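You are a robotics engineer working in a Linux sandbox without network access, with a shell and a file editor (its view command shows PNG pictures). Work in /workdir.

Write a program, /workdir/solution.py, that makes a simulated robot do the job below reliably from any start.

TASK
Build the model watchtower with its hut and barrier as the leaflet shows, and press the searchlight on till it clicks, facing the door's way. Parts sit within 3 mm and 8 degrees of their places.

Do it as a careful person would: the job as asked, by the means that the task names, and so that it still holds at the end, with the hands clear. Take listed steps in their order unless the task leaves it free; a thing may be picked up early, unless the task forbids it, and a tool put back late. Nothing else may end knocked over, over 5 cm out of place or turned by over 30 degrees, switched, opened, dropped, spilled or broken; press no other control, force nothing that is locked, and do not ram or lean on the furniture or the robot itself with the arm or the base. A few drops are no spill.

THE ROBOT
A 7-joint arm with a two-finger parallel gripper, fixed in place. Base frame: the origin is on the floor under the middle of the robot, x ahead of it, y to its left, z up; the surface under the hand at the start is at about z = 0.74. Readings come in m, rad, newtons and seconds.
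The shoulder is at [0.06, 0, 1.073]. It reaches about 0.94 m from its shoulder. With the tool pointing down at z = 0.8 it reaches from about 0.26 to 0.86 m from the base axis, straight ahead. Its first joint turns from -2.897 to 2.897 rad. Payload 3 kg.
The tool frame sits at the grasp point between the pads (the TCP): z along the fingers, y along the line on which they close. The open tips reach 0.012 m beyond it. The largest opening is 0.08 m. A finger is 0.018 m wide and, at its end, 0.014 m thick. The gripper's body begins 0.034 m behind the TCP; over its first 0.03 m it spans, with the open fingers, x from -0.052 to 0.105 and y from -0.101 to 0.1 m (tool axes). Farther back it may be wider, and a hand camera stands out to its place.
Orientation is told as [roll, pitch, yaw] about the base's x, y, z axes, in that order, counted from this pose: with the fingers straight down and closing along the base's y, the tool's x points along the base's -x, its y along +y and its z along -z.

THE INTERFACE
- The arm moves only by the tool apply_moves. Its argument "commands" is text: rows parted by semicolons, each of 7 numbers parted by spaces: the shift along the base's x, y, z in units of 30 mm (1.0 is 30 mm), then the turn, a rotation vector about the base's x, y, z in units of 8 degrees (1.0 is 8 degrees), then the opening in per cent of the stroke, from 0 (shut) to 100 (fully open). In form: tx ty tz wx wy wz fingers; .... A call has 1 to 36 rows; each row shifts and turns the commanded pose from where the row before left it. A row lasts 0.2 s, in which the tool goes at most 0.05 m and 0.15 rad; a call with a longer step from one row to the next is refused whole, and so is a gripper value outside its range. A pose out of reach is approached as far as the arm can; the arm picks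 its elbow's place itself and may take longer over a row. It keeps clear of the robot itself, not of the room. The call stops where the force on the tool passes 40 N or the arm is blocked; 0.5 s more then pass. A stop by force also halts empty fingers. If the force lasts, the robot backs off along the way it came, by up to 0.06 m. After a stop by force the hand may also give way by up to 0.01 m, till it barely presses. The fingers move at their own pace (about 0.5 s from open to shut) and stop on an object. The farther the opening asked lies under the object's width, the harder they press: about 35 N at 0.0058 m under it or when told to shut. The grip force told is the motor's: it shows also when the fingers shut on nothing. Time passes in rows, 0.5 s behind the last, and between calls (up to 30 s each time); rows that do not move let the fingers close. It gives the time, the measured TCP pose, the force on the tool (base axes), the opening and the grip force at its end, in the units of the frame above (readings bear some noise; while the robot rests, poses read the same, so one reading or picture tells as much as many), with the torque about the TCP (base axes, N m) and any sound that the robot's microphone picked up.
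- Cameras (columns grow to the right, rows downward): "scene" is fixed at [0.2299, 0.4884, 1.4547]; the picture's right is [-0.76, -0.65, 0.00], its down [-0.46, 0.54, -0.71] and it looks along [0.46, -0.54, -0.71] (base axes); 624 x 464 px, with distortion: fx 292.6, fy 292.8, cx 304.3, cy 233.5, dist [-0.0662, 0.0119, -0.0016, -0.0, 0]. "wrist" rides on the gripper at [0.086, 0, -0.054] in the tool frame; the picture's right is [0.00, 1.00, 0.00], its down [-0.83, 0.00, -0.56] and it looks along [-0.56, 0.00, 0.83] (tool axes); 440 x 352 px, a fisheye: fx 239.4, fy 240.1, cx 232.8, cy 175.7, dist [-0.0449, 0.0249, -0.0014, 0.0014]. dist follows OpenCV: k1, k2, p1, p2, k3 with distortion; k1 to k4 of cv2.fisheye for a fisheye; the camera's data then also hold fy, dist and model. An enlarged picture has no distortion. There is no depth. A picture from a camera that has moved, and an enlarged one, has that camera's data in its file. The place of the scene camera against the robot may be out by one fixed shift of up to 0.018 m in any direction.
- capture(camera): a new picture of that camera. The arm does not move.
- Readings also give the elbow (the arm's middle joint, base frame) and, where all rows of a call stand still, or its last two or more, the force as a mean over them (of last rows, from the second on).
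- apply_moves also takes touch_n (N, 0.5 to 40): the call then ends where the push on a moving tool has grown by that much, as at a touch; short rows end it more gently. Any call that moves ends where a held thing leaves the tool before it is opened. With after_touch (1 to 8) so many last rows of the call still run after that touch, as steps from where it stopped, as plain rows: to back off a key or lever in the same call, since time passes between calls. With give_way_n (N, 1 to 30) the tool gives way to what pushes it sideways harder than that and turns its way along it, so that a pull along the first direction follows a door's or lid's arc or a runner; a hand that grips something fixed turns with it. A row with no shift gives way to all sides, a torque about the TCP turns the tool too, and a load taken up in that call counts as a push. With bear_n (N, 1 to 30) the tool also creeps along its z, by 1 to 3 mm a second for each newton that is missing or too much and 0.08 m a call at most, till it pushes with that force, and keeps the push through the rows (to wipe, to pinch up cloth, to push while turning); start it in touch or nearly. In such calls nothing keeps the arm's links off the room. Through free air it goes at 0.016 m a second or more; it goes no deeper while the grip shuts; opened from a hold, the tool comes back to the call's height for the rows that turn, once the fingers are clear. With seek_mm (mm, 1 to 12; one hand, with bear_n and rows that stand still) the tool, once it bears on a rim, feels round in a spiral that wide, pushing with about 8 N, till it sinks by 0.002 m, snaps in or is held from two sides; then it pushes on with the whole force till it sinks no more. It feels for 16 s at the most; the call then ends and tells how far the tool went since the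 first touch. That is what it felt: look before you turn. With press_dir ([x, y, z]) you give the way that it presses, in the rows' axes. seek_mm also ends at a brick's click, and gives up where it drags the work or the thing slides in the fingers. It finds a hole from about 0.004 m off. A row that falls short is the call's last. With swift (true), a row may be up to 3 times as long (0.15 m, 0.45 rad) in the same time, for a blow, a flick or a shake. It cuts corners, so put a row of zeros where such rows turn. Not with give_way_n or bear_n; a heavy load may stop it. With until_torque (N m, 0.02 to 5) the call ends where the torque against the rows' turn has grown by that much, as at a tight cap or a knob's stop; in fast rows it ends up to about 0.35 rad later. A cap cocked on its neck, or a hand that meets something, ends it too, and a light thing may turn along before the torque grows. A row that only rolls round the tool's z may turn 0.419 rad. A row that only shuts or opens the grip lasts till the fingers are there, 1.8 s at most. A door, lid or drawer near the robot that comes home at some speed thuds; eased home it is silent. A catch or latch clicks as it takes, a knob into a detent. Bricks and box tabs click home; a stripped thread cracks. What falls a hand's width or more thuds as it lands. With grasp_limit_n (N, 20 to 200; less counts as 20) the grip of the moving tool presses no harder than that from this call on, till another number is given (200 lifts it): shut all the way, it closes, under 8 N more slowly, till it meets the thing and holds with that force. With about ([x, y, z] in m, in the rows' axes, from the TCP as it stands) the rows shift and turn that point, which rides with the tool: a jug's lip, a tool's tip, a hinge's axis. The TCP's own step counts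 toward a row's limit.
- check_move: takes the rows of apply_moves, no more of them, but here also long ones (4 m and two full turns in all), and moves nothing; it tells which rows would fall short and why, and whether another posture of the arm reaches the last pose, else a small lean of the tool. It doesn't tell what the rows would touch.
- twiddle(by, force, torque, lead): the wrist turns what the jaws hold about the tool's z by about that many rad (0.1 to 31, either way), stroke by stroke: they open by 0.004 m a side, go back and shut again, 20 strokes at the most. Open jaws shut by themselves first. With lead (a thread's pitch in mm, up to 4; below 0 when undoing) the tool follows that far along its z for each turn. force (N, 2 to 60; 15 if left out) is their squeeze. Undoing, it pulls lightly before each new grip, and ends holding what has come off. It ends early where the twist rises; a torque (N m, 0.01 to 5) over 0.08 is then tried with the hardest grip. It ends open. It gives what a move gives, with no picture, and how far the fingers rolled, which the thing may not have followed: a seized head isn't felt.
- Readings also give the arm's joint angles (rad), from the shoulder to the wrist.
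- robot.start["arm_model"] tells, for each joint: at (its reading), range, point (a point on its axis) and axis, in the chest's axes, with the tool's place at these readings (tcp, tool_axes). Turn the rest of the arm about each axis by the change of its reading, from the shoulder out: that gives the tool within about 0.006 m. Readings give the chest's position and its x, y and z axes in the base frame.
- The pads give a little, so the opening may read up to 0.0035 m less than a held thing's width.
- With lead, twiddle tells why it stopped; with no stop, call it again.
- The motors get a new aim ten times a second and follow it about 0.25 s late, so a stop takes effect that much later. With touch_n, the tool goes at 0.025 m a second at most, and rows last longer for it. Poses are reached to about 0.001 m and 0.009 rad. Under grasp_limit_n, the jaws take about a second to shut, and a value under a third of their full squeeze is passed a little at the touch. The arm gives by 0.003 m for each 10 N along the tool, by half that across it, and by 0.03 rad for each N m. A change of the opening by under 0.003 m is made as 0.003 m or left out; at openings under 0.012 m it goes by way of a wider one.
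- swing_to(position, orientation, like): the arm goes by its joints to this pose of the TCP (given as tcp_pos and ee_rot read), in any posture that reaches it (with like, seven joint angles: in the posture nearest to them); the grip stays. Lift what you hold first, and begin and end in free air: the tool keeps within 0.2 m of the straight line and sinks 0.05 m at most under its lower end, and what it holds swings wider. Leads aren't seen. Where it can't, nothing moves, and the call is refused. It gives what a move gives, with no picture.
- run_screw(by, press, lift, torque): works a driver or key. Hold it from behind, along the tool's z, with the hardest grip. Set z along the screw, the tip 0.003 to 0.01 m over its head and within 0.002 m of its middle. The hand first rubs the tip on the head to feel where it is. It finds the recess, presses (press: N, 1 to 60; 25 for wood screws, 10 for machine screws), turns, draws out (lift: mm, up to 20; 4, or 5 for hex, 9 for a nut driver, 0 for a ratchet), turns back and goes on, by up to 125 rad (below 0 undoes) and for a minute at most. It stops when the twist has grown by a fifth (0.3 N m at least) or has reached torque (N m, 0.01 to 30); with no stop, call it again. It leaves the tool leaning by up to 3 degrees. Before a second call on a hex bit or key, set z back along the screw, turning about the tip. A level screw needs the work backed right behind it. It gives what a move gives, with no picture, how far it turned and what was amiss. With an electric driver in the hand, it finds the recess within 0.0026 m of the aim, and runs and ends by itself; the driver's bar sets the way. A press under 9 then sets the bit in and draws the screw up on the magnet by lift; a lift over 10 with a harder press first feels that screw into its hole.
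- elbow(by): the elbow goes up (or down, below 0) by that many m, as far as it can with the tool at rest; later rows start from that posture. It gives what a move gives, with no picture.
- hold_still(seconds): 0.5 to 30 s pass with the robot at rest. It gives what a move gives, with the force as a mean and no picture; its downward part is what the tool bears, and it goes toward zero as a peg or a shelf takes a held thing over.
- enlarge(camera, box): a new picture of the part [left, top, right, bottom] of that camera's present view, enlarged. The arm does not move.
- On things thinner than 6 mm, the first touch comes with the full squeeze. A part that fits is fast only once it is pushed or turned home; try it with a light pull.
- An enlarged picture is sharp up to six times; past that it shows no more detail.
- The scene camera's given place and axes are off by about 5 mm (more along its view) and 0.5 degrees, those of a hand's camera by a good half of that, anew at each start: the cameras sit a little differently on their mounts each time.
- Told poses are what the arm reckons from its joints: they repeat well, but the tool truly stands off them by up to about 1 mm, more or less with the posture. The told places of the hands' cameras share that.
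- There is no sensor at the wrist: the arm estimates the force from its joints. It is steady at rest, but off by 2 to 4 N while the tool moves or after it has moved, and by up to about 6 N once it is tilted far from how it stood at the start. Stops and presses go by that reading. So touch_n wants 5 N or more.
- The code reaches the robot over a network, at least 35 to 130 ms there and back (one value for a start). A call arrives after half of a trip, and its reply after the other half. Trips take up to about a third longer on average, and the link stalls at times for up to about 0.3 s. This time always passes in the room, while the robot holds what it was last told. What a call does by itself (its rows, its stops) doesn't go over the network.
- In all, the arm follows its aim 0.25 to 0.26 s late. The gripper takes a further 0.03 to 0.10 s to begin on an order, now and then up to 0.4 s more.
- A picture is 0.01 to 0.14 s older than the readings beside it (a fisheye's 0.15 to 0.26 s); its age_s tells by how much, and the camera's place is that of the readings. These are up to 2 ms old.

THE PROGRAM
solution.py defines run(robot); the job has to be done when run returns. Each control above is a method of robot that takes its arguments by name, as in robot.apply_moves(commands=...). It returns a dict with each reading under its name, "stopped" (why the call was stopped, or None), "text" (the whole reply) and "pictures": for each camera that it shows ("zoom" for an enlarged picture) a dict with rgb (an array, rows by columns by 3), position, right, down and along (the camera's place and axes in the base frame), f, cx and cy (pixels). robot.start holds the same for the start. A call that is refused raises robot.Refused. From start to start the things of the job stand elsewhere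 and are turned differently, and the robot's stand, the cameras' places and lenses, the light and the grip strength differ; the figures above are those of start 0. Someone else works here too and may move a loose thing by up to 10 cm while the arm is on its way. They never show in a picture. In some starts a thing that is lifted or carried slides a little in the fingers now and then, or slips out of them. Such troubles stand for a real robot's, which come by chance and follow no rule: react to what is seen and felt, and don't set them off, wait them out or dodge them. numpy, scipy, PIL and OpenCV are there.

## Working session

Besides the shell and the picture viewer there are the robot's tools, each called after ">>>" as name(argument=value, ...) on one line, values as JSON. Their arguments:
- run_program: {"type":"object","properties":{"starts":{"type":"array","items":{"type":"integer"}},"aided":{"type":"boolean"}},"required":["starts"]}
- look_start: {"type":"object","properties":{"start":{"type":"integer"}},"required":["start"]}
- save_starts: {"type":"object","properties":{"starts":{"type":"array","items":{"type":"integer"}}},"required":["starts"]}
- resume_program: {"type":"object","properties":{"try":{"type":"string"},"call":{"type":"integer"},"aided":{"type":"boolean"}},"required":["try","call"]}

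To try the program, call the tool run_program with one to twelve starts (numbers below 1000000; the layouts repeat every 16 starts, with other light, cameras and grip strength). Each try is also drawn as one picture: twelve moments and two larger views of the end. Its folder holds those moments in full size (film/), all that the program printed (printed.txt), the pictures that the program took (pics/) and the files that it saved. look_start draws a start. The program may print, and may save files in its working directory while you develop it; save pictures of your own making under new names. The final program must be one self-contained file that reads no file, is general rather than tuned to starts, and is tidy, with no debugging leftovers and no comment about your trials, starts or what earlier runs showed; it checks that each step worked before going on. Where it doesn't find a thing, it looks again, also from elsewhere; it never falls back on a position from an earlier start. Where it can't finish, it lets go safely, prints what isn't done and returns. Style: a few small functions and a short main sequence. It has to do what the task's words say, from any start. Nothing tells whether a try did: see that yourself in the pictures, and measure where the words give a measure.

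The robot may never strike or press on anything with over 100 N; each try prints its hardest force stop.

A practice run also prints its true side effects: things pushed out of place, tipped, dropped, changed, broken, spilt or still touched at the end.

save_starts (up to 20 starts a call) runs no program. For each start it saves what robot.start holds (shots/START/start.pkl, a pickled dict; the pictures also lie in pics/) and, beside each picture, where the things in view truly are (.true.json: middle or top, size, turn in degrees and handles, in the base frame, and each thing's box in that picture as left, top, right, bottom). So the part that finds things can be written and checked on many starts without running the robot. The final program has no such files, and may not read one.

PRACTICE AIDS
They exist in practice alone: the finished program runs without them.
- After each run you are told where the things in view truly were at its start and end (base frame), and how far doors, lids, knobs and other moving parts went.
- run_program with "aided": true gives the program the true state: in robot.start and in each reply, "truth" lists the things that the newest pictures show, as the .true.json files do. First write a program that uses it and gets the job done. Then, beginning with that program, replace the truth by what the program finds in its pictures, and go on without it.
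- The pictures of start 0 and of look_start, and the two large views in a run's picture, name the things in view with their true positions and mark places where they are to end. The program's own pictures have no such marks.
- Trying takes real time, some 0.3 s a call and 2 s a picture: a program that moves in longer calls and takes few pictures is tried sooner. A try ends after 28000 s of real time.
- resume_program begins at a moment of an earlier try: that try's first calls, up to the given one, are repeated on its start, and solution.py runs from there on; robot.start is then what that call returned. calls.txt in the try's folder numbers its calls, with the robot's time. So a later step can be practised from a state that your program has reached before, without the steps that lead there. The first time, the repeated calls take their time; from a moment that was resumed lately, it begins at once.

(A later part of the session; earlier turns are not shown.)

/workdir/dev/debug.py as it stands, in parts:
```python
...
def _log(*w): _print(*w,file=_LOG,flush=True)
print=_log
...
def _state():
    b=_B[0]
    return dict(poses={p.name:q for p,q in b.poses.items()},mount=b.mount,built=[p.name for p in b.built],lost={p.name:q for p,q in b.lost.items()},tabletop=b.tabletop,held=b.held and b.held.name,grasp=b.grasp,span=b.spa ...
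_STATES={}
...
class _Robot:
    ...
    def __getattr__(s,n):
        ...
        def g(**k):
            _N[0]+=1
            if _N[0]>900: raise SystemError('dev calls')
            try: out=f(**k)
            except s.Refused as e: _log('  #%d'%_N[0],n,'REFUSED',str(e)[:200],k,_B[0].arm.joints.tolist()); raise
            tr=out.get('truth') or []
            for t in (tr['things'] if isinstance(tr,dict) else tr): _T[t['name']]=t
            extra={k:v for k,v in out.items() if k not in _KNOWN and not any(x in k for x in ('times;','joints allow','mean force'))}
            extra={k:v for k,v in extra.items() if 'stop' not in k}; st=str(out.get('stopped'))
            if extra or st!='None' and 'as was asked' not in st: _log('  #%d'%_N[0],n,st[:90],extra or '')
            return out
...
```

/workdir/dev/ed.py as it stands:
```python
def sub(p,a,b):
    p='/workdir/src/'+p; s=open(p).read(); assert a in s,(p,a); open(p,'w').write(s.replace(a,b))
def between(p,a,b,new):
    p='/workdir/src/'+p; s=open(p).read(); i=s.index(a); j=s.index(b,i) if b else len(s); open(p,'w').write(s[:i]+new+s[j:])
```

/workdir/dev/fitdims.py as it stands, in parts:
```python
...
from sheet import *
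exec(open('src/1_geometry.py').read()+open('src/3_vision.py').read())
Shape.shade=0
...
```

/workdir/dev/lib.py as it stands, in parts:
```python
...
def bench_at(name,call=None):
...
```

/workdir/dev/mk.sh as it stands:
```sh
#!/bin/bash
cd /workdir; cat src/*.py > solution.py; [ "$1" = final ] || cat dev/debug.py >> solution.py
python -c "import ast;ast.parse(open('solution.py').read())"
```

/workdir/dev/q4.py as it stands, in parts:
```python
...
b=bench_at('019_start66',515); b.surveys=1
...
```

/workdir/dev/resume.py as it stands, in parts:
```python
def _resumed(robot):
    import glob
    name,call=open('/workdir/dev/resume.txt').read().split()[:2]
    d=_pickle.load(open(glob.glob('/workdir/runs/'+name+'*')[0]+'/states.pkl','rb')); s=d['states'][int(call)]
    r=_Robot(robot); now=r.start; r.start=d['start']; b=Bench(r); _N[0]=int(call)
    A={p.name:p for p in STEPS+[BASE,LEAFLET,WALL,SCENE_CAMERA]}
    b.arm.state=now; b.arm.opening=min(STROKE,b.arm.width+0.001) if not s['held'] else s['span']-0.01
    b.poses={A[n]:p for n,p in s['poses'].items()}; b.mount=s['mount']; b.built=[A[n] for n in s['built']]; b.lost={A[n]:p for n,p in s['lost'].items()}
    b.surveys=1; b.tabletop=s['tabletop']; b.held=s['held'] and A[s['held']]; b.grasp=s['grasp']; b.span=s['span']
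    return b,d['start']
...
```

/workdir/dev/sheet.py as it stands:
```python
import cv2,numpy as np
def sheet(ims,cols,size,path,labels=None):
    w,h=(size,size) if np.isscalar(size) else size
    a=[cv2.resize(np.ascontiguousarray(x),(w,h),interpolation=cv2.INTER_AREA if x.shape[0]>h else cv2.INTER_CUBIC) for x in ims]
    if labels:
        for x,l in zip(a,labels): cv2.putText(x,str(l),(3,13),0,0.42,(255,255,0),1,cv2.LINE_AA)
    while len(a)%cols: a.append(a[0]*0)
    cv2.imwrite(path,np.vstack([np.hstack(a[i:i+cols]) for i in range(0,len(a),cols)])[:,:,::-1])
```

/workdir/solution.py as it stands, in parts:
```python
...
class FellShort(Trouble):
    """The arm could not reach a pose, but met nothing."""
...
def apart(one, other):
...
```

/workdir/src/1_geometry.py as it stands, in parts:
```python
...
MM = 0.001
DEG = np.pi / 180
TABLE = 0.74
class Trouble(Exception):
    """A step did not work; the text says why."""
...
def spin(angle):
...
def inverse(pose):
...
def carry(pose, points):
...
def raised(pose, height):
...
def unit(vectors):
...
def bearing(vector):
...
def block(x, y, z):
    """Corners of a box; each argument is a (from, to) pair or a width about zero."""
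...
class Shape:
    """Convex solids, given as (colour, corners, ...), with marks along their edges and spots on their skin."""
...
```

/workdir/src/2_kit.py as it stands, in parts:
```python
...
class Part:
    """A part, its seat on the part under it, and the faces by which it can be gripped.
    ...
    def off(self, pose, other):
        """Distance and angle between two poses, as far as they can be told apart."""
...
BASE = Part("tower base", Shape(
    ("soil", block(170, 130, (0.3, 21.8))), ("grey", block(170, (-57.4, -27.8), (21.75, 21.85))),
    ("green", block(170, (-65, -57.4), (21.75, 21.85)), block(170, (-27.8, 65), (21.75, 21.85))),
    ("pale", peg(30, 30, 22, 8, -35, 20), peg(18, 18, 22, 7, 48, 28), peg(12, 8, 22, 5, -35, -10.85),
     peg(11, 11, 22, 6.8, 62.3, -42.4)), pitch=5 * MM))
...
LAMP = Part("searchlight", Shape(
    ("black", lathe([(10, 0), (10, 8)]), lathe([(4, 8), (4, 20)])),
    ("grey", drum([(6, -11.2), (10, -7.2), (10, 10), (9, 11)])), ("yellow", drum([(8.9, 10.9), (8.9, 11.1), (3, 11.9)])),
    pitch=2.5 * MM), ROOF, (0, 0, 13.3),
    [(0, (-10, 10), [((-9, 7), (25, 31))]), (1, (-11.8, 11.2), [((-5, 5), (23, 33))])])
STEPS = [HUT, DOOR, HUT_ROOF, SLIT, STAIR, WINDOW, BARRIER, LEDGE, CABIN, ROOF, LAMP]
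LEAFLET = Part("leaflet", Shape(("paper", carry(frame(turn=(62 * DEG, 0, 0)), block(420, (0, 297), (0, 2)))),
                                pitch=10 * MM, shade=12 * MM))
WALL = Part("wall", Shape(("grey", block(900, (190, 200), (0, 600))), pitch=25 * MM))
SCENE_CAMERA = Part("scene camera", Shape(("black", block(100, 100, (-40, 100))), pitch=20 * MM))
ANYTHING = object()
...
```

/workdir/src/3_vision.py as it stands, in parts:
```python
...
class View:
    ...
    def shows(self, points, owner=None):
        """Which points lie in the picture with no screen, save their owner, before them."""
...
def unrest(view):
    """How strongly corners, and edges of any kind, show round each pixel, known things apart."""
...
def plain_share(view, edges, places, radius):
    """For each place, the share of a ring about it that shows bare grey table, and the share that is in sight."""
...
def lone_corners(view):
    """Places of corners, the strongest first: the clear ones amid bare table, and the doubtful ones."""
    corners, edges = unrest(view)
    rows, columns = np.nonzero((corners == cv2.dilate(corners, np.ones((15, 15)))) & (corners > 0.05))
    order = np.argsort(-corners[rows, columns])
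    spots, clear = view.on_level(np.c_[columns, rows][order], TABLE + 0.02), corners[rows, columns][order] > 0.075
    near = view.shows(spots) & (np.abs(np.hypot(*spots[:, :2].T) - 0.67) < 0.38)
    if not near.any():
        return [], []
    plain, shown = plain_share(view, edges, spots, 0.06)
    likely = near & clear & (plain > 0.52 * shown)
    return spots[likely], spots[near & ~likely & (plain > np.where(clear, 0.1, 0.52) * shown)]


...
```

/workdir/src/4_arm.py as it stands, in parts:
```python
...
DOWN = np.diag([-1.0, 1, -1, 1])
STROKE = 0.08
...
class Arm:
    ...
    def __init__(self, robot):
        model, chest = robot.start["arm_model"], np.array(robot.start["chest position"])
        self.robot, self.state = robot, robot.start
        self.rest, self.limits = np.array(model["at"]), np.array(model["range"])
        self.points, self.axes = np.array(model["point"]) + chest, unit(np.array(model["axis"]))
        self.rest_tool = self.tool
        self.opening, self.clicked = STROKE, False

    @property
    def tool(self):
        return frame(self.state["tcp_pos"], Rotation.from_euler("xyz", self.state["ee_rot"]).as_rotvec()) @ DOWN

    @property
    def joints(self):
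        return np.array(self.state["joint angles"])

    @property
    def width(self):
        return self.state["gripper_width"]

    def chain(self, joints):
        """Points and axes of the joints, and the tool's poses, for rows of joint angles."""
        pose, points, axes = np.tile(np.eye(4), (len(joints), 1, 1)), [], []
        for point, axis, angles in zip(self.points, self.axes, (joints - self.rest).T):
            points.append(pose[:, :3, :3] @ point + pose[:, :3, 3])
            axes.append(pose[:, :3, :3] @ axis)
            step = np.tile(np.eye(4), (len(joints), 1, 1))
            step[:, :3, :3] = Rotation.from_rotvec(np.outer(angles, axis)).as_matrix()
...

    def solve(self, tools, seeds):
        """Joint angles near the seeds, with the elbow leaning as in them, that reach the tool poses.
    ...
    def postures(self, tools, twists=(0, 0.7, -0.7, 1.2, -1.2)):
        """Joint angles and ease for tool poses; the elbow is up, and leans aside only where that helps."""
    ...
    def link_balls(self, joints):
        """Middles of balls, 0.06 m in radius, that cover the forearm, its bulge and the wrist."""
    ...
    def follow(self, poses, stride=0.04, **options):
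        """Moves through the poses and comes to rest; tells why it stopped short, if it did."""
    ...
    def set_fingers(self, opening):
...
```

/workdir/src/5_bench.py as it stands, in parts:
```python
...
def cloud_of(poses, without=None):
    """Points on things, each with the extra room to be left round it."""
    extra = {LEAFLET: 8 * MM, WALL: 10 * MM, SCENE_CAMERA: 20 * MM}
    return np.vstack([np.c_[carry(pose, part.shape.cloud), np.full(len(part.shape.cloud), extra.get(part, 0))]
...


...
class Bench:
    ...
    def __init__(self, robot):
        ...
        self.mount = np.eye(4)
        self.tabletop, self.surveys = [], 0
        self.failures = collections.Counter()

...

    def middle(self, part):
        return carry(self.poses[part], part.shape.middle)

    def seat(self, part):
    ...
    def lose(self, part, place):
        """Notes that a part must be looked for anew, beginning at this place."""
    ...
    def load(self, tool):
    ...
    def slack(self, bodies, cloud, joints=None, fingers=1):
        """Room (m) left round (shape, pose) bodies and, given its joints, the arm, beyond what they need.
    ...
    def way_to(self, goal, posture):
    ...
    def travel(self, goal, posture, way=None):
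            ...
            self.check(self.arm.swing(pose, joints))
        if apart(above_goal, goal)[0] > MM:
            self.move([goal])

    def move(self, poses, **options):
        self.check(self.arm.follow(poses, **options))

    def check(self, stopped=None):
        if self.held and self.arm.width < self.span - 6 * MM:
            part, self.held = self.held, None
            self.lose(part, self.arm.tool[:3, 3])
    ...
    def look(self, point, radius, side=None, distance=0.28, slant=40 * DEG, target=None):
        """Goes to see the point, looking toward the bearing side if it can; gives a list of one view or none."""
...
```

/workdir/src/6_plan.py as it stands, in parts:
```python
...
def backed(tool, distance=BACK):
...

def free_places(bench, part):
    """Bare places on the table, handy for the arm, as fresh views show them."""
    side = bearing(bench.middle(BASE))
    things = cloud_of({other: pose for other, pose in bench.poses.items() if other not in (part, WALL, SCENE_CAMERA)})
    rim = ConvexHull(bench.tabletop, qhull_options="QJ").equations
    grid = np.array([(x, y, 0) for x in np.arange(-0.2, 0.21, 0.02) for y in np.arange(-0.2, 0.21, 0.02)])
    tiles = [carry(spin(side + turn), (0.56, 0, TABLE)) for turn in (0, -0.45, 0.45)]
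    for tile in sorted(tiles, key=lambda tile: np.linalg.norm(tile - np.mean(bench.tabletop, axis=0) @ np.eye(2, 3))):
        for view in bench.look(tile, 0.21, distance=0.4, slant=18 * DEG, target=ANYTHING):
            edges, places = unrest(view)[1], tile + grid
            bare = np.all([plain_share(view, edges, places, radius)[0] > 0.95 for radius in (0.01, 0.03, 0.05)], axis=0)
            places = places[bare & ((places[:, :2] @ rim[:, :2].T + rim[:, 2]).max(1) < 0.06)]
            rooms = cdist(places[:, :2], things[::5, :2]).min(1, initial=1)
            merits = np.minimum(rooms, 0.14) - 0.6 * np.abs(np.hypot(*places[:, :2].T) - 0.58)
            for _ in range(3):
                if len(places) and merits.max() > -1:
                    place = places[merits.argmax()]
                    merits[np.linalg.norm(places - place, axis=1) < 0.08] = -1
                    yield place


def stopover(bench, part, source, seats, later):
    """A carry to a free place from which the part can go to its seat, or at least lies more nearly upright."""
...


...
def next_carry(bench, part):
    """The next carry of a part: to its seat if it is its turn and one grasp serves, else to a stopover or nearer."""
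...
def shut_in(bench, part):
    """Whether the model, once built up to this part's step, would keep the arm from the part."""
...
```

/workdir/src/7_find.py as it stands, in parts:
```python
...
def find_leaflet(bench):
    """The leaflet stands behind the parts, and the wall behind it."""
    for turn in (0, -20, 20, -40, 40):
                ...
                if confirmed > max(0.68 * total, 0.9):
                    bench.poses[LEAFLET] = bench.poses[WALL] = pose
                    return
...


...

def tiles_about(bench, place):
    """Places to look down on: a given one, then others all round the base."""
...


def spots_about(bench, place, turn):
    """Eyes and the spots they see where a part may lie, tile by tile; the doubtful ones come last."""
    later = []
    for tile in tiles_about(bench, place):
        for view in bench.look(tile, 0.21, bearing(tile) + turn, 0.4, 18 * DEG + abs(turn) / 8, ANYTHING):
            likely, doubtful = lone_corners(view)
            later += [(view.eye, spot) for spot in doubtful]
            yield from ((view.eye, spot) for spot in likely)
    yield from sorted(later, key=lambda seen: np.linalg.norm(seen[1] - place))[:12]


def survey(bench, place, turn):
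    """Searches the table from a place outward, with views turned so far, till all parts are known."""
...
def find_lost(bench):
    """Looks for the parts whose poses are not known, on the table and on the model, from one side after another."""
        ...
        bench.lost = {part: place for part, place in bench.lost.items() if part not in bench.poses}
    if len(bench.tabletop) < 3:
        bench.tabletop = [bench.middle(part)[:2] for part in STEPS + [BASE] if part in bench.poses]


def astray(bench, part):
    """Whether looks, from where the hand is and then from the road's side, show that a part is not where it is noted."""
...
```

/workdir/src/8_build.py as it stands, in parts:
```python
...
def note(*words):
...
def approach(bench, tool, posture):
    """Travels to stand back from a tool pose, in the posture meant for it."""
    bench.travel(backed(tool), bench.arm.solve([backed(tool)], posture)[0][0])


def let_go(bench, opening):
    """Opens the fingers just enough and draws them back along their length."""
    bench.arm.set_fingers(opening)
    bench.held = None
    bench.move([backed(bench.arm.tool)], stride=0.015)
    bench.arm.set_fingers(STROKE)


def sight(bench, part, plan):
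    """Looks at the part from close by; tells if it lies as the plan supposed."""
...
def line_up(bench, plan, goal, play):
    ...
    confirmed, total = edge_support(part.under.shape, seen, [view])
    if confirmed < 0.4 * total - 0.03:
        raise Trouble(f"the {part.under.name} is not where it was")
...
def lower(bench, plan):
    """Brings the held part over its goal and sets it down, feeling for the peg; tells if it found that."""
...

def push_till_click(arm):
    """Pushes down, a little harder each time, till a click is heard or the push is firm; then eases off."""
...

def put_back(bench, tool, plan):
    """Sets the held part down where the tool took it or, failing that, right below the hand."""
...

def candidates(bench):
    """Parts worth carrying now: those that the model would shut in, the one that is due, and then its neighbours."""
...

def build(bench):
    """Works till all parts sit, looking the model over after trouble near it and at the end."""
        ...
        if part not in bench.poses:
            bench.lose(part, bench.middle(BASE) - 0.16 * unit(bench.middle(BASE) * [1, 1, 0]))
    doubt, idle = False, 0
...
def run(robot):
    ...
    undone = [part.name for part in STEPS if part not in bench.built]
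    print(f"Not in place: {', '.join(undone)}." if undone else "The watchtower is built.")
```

View /workdir/tmp/o.png

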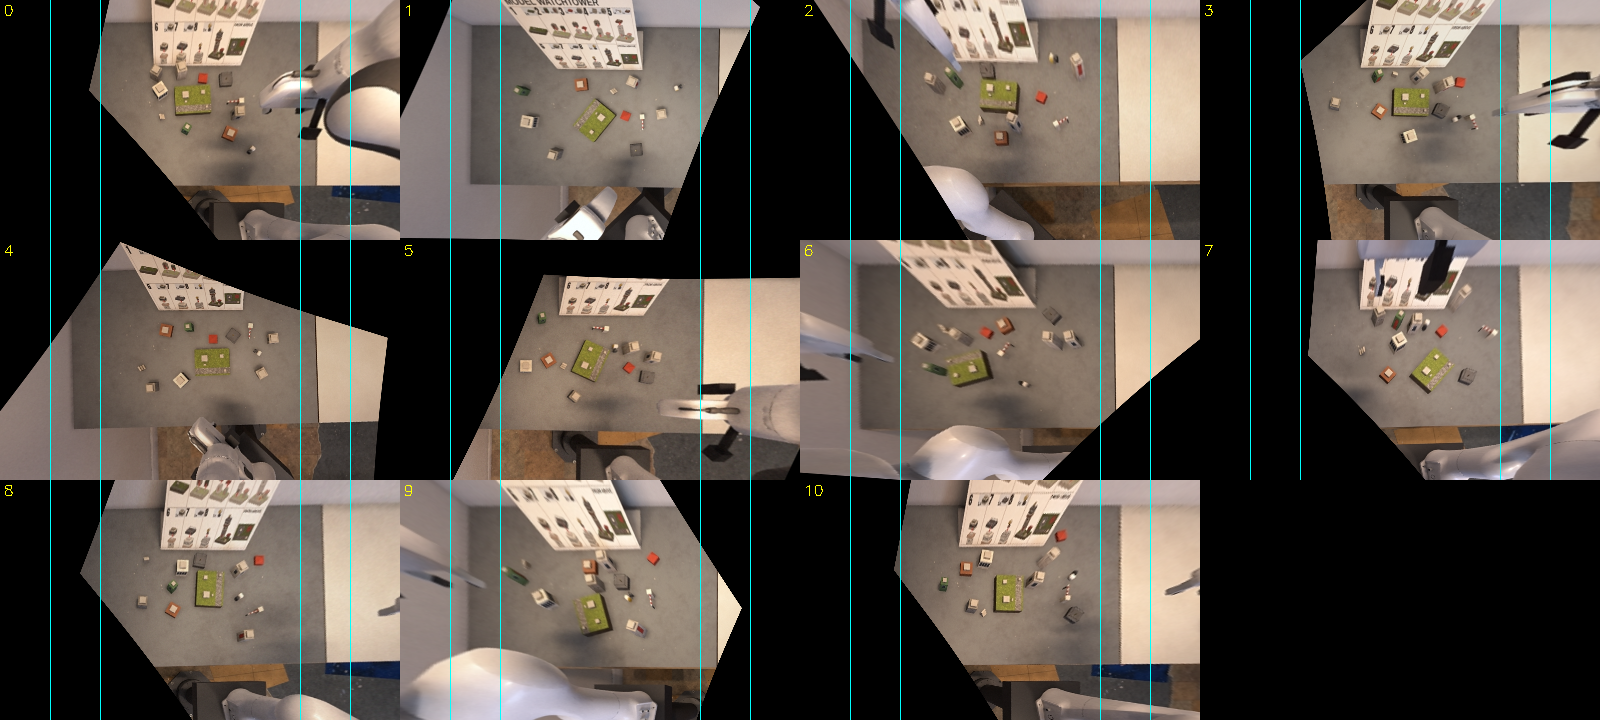

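```bash
cd /workdir && cat > tmp/e.py <<'EOF'
import sys; sys.path.insert(0,'/workdir/dev')
from ed import *
sub('2_kit.py','''WALL = Part("wall", Shape(("grey", block(900, (190, 200), (0, 600))), pitch=25 * MM))''','''WALLS = Part("walls", Shape(("grey", block(1200, (190, 200), (0, 650)), block((-585, -575), (-900, 200), (0, 650))),
                            pitch=30 * MM))''')
sub('5_bench.py','WALL: 10','WALLS: 10')
sub('6_plan.py','(part, WALL, SCENE','(part, WALLS, SCENE')
sub('7_find.py','bench.poses[WALL]','bench.poses[WALLS]')
sub('7_find.py','"""The leaflet stands behind the parts, and the wall behind it."""','"""The leaflet stands behind the parts; it tells where the table and the walls are."""')
sub('5_bench.py','self.tabletop, self.surveys = [], 0','self.surveys = 0')
sub('5_bench.py','''    def middle(self, part):''','''    def on_table(self, places, margin=0):
        """Which places lie on the table before the leaflet, this far or more from its edges."""
        x, y, _ = carry(inverse(self.poses[LEAFLET]), places).T
        return (np.abs(x) < 0.55 - margin) & (np.abs(y + 0.2) < 0.37 - margin)

    def tiles(self, place):
        """Places to look down on so as to see all of the table, the nearest to the given one first."""
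        tiles = carry(self.poses[LEAFLET], [(x, y, 0.01) for x in (-0.3, 0, 0.3) for y in (-0.34, -0.08)])
        return sorted(tiles, key=lambda tile: np.linalg.norm(tile - place))

    def middle(self, part):''')
between('7_find.py','def tiles_about','def survey','''def spots_about(bench, place, turn):
    """Eyes and the spots they see where a part may lie, first about a place and then all over; doubtful ones last."""
    later = []
    for tile in [np.r_[place[:2], TABLE + 0.01], *bench.tiles(place)]:
        for view in bench.look(tile, 0.22, bearing(tile) + turn, 0.4, 18 * DEG + abs(turn) / 8, ANYTHING):
            likely, doubtful = ([(view.eye, spot) for spot in spots if bench.on_table(spot)] for spots in lone_corners(view))
            later += doubtful
            yield from likely
    yield from sorted(later, key=lambda seen: np.linalg.norm(seen[1] - place))[:12]


''')
sub('7_find.py','''    if len(bench.tabletop) < 3:
        bench.tabletop = [bench.middle(part)[:2] for part in STEPS + [BASE] if part in bench.poses]
''','')
sub('3_vision.py','''    near = view.shows(spots) & (np.abs(np.hypot(*spots[:, :2].T) - 0.67) < 0.38)
    if not near.any():
        return [], []
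    plain, shown = plain_share(view, edges, spots, 0.06)
    likely = near & clear & (plain > 0.52 * shown)
    return spots[likely], spots[near & ~likely & (plain > np.where(clear, 0.1, 0.52) * shown)]
''','''    free = view.shows(spots)
    if not free.any():
        return [], []
    plain, shown = plain_share(view, edges, spots, 0.06)
    likely = free & clear & (plain > 0.52 * shown)
    return spots[likely], spots[free & ~likely & (plain > np.where(clear, 0.1, 0.52) * shown)]
''')
between('6_plan.py','def free_places','def stopover','''def free_places(bench, part):
    """Bare places on the table, handy for the arm, as fresh views show them."""
    things = cloud_of({other: pose for other, pose in bench.poses.items() if other not in (part, WALLS, SCENE_CAMERA)})
    grid = np.array([(x, y, -0.01) for x in np.arange(-0.2, 0.21, 0.02) for y in np.arange(-0.2, 0.21, 0.02)])
    for tile in sorted(bench.tiles(bench.middle(BASE)), key=lambda tile: abs(np.hypot(*tile[:2]) - 0.55))[:4]:
        for view in bench.look(tile, 0.22, distance=0.4, slant=18 * DEG, target=ANYTHING):
            edges, places = unrest(view)[1], tile + grid
            bare = np.all([plain_share(view, edges, places, radius)[0] > 0.95 for radius in (0.01, 0.03, 0.05)], axis=0)
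            places = places[bare & bench.on_table(places, 0.11)]
            rooms = cdist(places[:, :2], things[::5, :2]).min(1, initial=1)
            merits = np.minimum(rooms, 0.14) - 0.6 * np.abs(np.hypot(*places[:, :2].T) - 0.58)
            for _ in range(3):
                if len(places) and merits.max() > -1:
                    place = places[merits.argmax()]
                    merits[np.linalg.norm(places - place, axis=1) < 0.08] = -1
                    yield place


''')
sub('8_build.py','bench.lose(part, bench.middle(BASE) - 0.16 * unit(bench.middle(BASE) * [1, 1, 0]))','bench.lose(part, carry(bench.poses[BASE], (0, 0, 0)) - 0.16 * bench.poses[LEAFLET][:3, 1])')
sub('8_build.py','''    bench.arm.set_fingers(opening)
    bench.held = None
    bench.move([backed(bench.arm.tool)], stride=0.015)
    bench.arm.set_fingers(STROKE)
''','''    bench.arm.set_fingers(opening)
    bench.held = None
    bench.arm.follow([backed(bench.arm.tool)], stride=0.015)
    bench.arm.set_fingers(STROKE)
''')
sub('8_build.py','confirmed < 0.4 * total - 0.03','confirmed < 0.32 * total - 0.03')
between('8_build.py','def push_till_click','def put_back','''def ease_off(arm):
    """Takes back what the arm has given under its push."""
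    if arm.upthrust > 5:
        arm.follow([raised(arm.tool, arm.upthrust * 0.27 * MM)], stride=3 * MM)


def push_till_click(arm):
    """Pushes down, a little harder each time, till a click is heard or the push is firm."""
    for _ in range(15):
        if arm.clicked or arm.upthrust > 31 or arm.follow([raised(arm.tool, -1.5 * MM)], stride=MM):
            break
        note("push", arm.upthrust, arm.tool[2, 3], arm.clicked)


def press(bench):
    """Presses on the searchlight, which sits on its pin, with the shut fingertips."""
    arm = bench.arm
    tops = [raised(bench.seat(LAMP), 0.05) @ spin(quarter * np.pi / 2) @ DOWN for quarter in range(4)]
    joints, ease = arm.postures(tops)
    top = tops[ease.argmax()]
    approach(bench, top, joints[ease.argmax()])
    arm.set_fingers(0)
    arm.follow([raised(top, 0.02), top], stride=3 * MM, touch_n=8)
    push_till_click(arm)
    arm.follow([backed(top)], stride=0.01)
    arm.set_fingers(STROKE)


def verify(bench, part):
    if astray(bench, part):
        bench.lose(part, bench.middle(part))
        raise Trouble(f"the {part.name} does not sit where it should")


def put(bench, plan):
    """Sets the held part down at the plan's goal and lets go."""
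    arm, part = bench.arm, bench.held
    arm.clicked = False
    if not any(lower(bench, plan) for _ in range(3)):
        raise Trouble(f"the {part.name} does not go down")
    if part is LAMP and plan.final:
        push_till_click(arm)
    ease_off(arm)
    bench.poses[part] = bench.seat(part) if plan.final else plan.goal
    let_go(bench, plan.leaving)
    if not plan.final:
        verify(bench, part)


''')
sub('4_arm.py','''    def chain(self''','''    @property
    def upthrust(self):
        return self.state["contact_force"][2]

    def chain(self''')
between('8_build.py','def candidates','def build','''def seated(bench, part):
    """Whether a part is known to be on its seat; the searchlight may still stand high on its pin."""
    if part not in bench.poses or part.under not in bench.built:
        return False
    gap, turn = part.off(bench.poses[part], bench.seat(part))
    return gap < (8 if part is LAMP else 4) * MM and turn < 7 * DEG


def candidates(bench, due):
    """Parts worth carrying now: those that the model would shut in, the one that is due, and then its neighbours."""
    if due not in bench.poses:
        raise Trouble(f"the {due.name} is not to be seen")
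    later = [part for part in STEPS[STEPS.index(due) + 1:] if part in bench.poses and part not in bench.built]
    yield from (part for part in later if shut_in(bench, part))
    yield due
    gaps = {part: np.linalg.norm(bench.middle(part) - bench.middle(due)) for part in later}
    yield from (part for part in sorted(later, key=gaps.get) if gaps[part] < 0.13)
    raise Trouble(f"no grasp reaches the {due.name}")


def move_one(bench, due):
    """Moves one part once, for the sake of the part that is due."""
    for part in candidates(bench, due):
        plan = next_carry(bench, part)
        note("plan", part, plan)
        if plan:
            bench.failures[part, plan.family] += 0.5
            if sight(bench, part, plan):
                (drag if plan.dragged else carry_out)(bench, part, plan)
            return


def advance(bench):
    """Finds what is lost, moves a part if need be, and checks off the part that is due once it sits."""
    find_lost(bench)
    due = next(part for part in STEPS if part not in bench.built)
    if not seated(bench, due):
        move_one(bench, due)
    if seated(bench, due):
        bench.poses[due] = bench.seat(due)
        if due is LAMP and not bench.arm.clicked:
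            press(bench)
        verify(bench, due)
        bench.built.append(due)


''')
sub('8_build.py','''    print(f"Not in place: {', '.join(undone)}." if undone else "The watchtower is built.")''','''    print(f"Not in place: {', '.join(undone)}." if undone else "All parts are in place.")
    if not undone and not bench.arm.clicked:
        print("The searchlight was pressed, but not heard to click.")''')
import re
for f in ('debug.py','resume.py','lib.py','fake.py'):
    s=open('/workdir/dev/'+f).read()
    s=re.sub(r'\bWALL\b','WALLS',s).replace("tabletop=b.tabletop,","").replace("b.tabletop=s['tabletop']; ","")
    s=s.replace("A={p.name:p for p in STEPS+[BASE,LEAFLET,WALLS,SCENE_CAMERA]}","A={p.name:p for p in STEPS+[BASE,LEAFLET,WALLS,SCENE_CAMERA]}|{'wall':WALLS}")
    open('/workdir/dev/'+f,'w').write(s)
EOF
python tmp/e.py; sed -i 's/carry(bench.poses\[BASE\], (0, 0, 0)) - 0.16/bench.middle(BASE) - 0.16/' src/8_build.py; dev/mk.sh; grep -n "tabletop\|WALL\b" src/*.py dev/{debug,resume,lib}.py; OMP_NUM_THREADS=1 python dev/q4.py; grep -B12 -A3 "TROUBLE the fingers" runs/020_start57/log.txt | cut -c1-200
```

```text
(array([0.24, 0.53, 0.74]), (array([ 0.65,  0.53, -0.  ,  2.35, -2.3 ,  0.68, -0.26]), array([ 0.96,  0.89,  0.52,  1.66, -0.87,  1.42, -3.43]))) 28.59416913986206
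383 670s held railed roof [ 0.3  0.2 -0. ] [0.2 0.  0. ] m0.73/0.90
383 670s support lookout cabin [0.4 0.3 0.1] [-0.   0.  -0.1] m0.90/0.40 [534.6 197.9 933.1] T[535 199 933] y16 t0
383 670s aim [-0.2  0.6 -0. ] [-0.3  0.2  0. ]
384 674s down None [ 0.4  0.4 -0.7] [ 0.   0.2 -0.1] [-2.0, 0.4, 11.5]
388 677s after railed roof [ 1.   1.2 -1.3] [-0.1 -0.5  0.2] m0.81/0.93 [534.5 197.8 957.4] T[534 199 959] y-164 t0
394 699s plan searchlight STOP grasp [ 6.  -0.3 23. ] z[-1.  0. -0.] x[-0.  0.  1.] span23 open39/39 goal[515.6 396.6 750. ] up0.0 j3 0.6/-0.0 cpu154
401 730s take searchlight [1.6 0.4 0.1] [ 0.4 -0.1 -0.2] m0.83/0.26 [587.4  35.7 750.2] T[587  37 750] y72 t90
  #403 apply_moves stopped in row 5: the arm was blocked (forearm on something outside); the commanded pose i {'the forearm leant on something, up to 46 N': '', 'hardest press of base, trunk or arm so
403 733s grip 15.9 0.1 [-1.1, 1.3, 0.2]
  #404 apply_moves None {'the forearm leant on something, up to 12 N': '', 'hardest press of base, trunk or arm so far': '45 N'}
  #405 apply_moves None {'the forearm leant on something, up to 7 N': '', 'hardest press of base, trunk or arm so far': '45 N'}
  #406 apply_moves None {'hardest press of base, trunk or arm so far': '45 N'}
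406 736s TROUBLE the fingers did not close on the searchlight
Trying anew: the fingers did not close on the searchlight.
  #407 swing_to None {'hardest press of base, trunk or arm so far': '45 N'}
  #408 swing_to None {'hardest press of base, trunk or arm so far': '45 N'}
```

```bash
cd /workdir && grep -H "leant\|blocked" runs/*/log.txt | cut -c1-150; cat > dev/q6.py <<'EOF'
from lib import *
b=bench_at('020_start57',406); a=b.arm; j=a.joints; print('actual after backing',j,a.tool[:3,3])
b0=bench_at('020_start57',394); pose=b0.poses[LAMP]
cloud=cloud_of({p:q for p,q in b0.poses.items() if p in b0.built})
for d in (0,.02,.04,.06,.07,.08):
    t=backed(a.tool,-d); q=a.solve([t],j)[0][0]; B=a.link_balls(q); D=cdist(B,cloud[:,:3]); i,k=np.unravel_index(D.argmin(),D.shape)
    pts,ax,_=(x[0] for x in a.chain(q[None]))
    f=unit(pts[5]-pts[3]); loc=np.array([np.cross(ax[5],ax[4]),ax[5],ax[4]])@(cloud[k,:3]-pts[5])
    print(d,t[:3,3],q,'ball',i,'dist %.3f'%D.min(),cloud[k,:3],'in link5 axes',loc.round(3)*1000)
print(pose[:3,3], sed:=open('/workdir/runs/020_start57/calls.txt').read().splitlines()[393:406])
EOF
OMP_NUM_THREADS=1 python dev/q6.py
```

```text
runs/020_start57/log.txt:  #403 apply_moves stopped in row 5: the arm was blocked (forearm on something outside); the commanded pose i {'the forearm l
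runs/020_start57/log.txt:  #404 apply_moves None {'the forearm leant on something, up to 12 N': '', 'hardest press of base, trunk or arm so far': '45 
runs/020_start57/log.txt:  #405 apply_moves None {'the forearm leant on something, up to 7 N': '', 'hardest press of base, trunk or arm so far': '45 N
actual after backing [-2.16 -0.43  2.25  2.29  0.58  0.64  0.32] [0.59 0.04 0.87]
0 [0.59 0.04 0.87] [-2.16 -0.43  2.25  2.29  0.58  0.64  0.32] ball 20 dist 0.111 [0.52 0.17 0.97] in link5 axes [ 77. 103.  77.]
0.02 [0.59 0.04 0.85] [-2.23 -0.46  2.33  2.28  0.61  0.6   0.3 ] ball 20 dist 0.092 [0.52 0.17 0.97] in link5 axes [ 65. 100.  62.]
0.04 [0.59 0.04 0.83] [-2.29 -0.5   2.4   2.27  0.65  0.57  0.27] ball 20 dist 0.073 [0.52 0.17 0.97] in link5 axes [ 51. 100.  48.]
0.06 [0.59 0.04 0.81] [-2.34 -0.54  2.47  2.26  0.69  0.54  0.24] ball 20 dist 0.054 [0.53 0.17 0.97] in link5 axes [39. 99. 32.]
0.07 [0.59 0.04 0.8 ] [-2.36 -0.56  2.49  2.25  0.71  0.52  0.23] ball 20 dist 0.046 [0.53 0.17 0.97] in link5 axes [ 32. 100.  25.]
0.08 [0.59 0.04 0.79] [-2.38 -0.58  2.52  2.24  0.74  0.51  0.21] ball 20 dist 0.038 [0.53 0.17 0.97] in link5 axes [29. 99. 16.]
[0.6  0.02 0.75] ['394 699.5 s enlarge', '395 715.7 s apply_moves', '396 718.9 s apply_moves', '397 721.6 s swing_to', '398 724.9 s swing_to', '399 727.4 s swing_to', '400 730.1 s apply_moves', '401 730.2 s enlarge', '402 731.2 s apply_moves', '403 732.6 s apply_moves', '404 733.6 s apply_moves', '405 735.4 s apply_moves', '406 736.4 s apply_moves']
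```

```bash
cd /workdir && cat > tmp/e.py <<'EOF'
import sys; sys.path.insert(0,'/workdir/dev')
from ed import *
sub('5_bench.py','''        if apart(above_goal, goal)[0] > MM:
            self.move([goal])
''','''        if apart(above_goal, goal)[0] > MM:
            self.mind_forearm(goal)
            self.move([goal])

    def mind_forearm(self, goal):
        """The arm picks its elbow's place itself; makes sure that it can go on to the goal as it leans now."""
        if self.slack([], cloud_of(self.obstacles), self.arm.solve([goal], self.arm.joints)[0][0]) < -4 * MM:
            raise FellShort("the forearm would touch something")
''')
sub('8_build.py','''posture)[0][0])

''','''posture)[0][0])
    bench.mind_forearm(tool)

''')
s=open('/workdir/dev/debug.py').read()
s=s.replace("            tr=out.get('truth') or []\n","""            if n=='swing_to' and np.abs(np.array(k['like'])-out['joint angles']).max()>.2: _log('  ~%d'%_N[0],'like',np.array(k['like']),'got',np.array(out['joint angles']),'from',_B[0].arm.joints)
            if n=='apply_moves':
                a=_B[0].arm; q=np.array(out['joint angles']); e=a.solve(a.chain(q[None])[2],a.joints)[0][0]
                if np.abs(e-q).max()>.25: _log('  ~%d'%_N[0],'rows expected',e,'got',q,'from',a.joints)
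            tr=out.get('truth') or []
""")
open('/workdir/dev/debug.py','w').write(s)
EOF
python tmp/e.py; cat > dev/x_one.py <<'EOF'
def _go(b):
    _log('joints',b.arm.joints)
    try: advance(b)
    except Trouble as t: _log('T',t)
EOF
echo "020_start57 394" > dev/resume.txt; dev/mk.sh; cat dev/resume.py dev/x_one.py >> solution.py; python - <<'EOF'
import pickle,numpy as np
np.set_printoptions(precision=2,suppress=True)
d=pickle.load(open('/workdir/runs/020_start57/states.pkl','rb'))
for k,s in d['states'].items(): print(k,s['joints'])
EOF
```

```text
141 [ 0.58  0.94  0.04  0.98  0.18  1.16 -1.31]
147 [0.56 1.12 0.05 1.16 1.3  0.54 1.31]
156 [ 0.5   0.7   0.03  1.43  0.21  0.92 -1.23]
177 [ 0.32  0.28  0.06  2.31  0.04  0.9  -3.06]
197 [0.28 0.26 0.02 2.34 0.61 0.62 1.1 ]
216 [0.34 0.07 0.05 2.51 0.03 0.69 0.1 ]
240 [ 0.44 -0.15  0.01  2.26  0.01  1.2   0.04]
261 [ 1.54  0.6  -0.79  2.21  0.72  0.61  1.17]
287 [ 0.55  0.48  0.05  1.84 -0.24  1.17 -3.55]
304 [ 0.31  0.08  0.08  2.33 -0.01  0.74 -3.01]
326 [-0.83  0.36  1.29  2.76 -2.44  0.58 -0.7 ]
346 [ 0.34  0.03  0.05  2.3   0.01  0.81 -3.02]
366 [ 0.47 -0.01 -0.08  2.29 -0.01  0.86  0.13]
394 [ 0.92 -0.1   0.01  2.2   0.02  1.22  0.08]
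406 [-2.16 -0.43  2.25  2.29  0.58  0.64  0.32]
421 [ 0.94 -0.1  -0.01  2.2   0.02  1.21  0.08]
449 [ 0.46 -0.15 -0.01  2.26  0.01  1.21  0.04]
470 [ 0.06  0.83  0.03  1.46 -0.03  1.56 -3.11]
499 [ 0.83 -0.17  0.04  2.23 -0.21  1.14  1.94]
```

```bash
cd /workdir && cat > dev/q7.py <<'EOF'
from lib import *
import lib
b=bench_at('020_start57',394); b.surveys=1
def fp(bench,part): yield np.array([.5156,.3966,.74])
lib.free_places=fp
plan=next_carry(b,LAMP); print(plan.postures,plan.grasp[:3,3])
tool=b.poses[LAMP]@plan.grasp; p=b.arm.solve([backed(tool)],plan.postures[0])[0][0]; print(p)
tools,st=b.way_to(backed(tool),p); print(b.arm.joints,[t[:3,3] for t in tools]); print(st)
print('leans',b.arm.chain(np.vstack([p,st]))[1][:,3,2])
EOF
OMP_NUM_THREADS=1 python dev/q7.py
```

```text
(array([-0.66,  0.71,  0.64,  2.2 , -0.91,  0.52,  1.34]), array([ 0.72,  0.69, -0.  ,  1.98,  0.  ,  0.48,  0.72])) [ 0.01 -0.    0.02]
[-0.78  0.58  0.8   2.26 -0.77  0.6   1.25]
[ 0.92 -0.1   0.01  2.2   0.02  1.22  0.08] [array([0.32, 0.36, 1.1 ]), array([0.41, 0.03, 1.1 ])]
[[ 0.93 -0.22  0.01  2.21  0.02  1.33  0.09]
 [-2.37  0.77  2.55  2.58 -0.42  1.26  1.1 ]]
leans [ 0.39 -0.    0.39]
```

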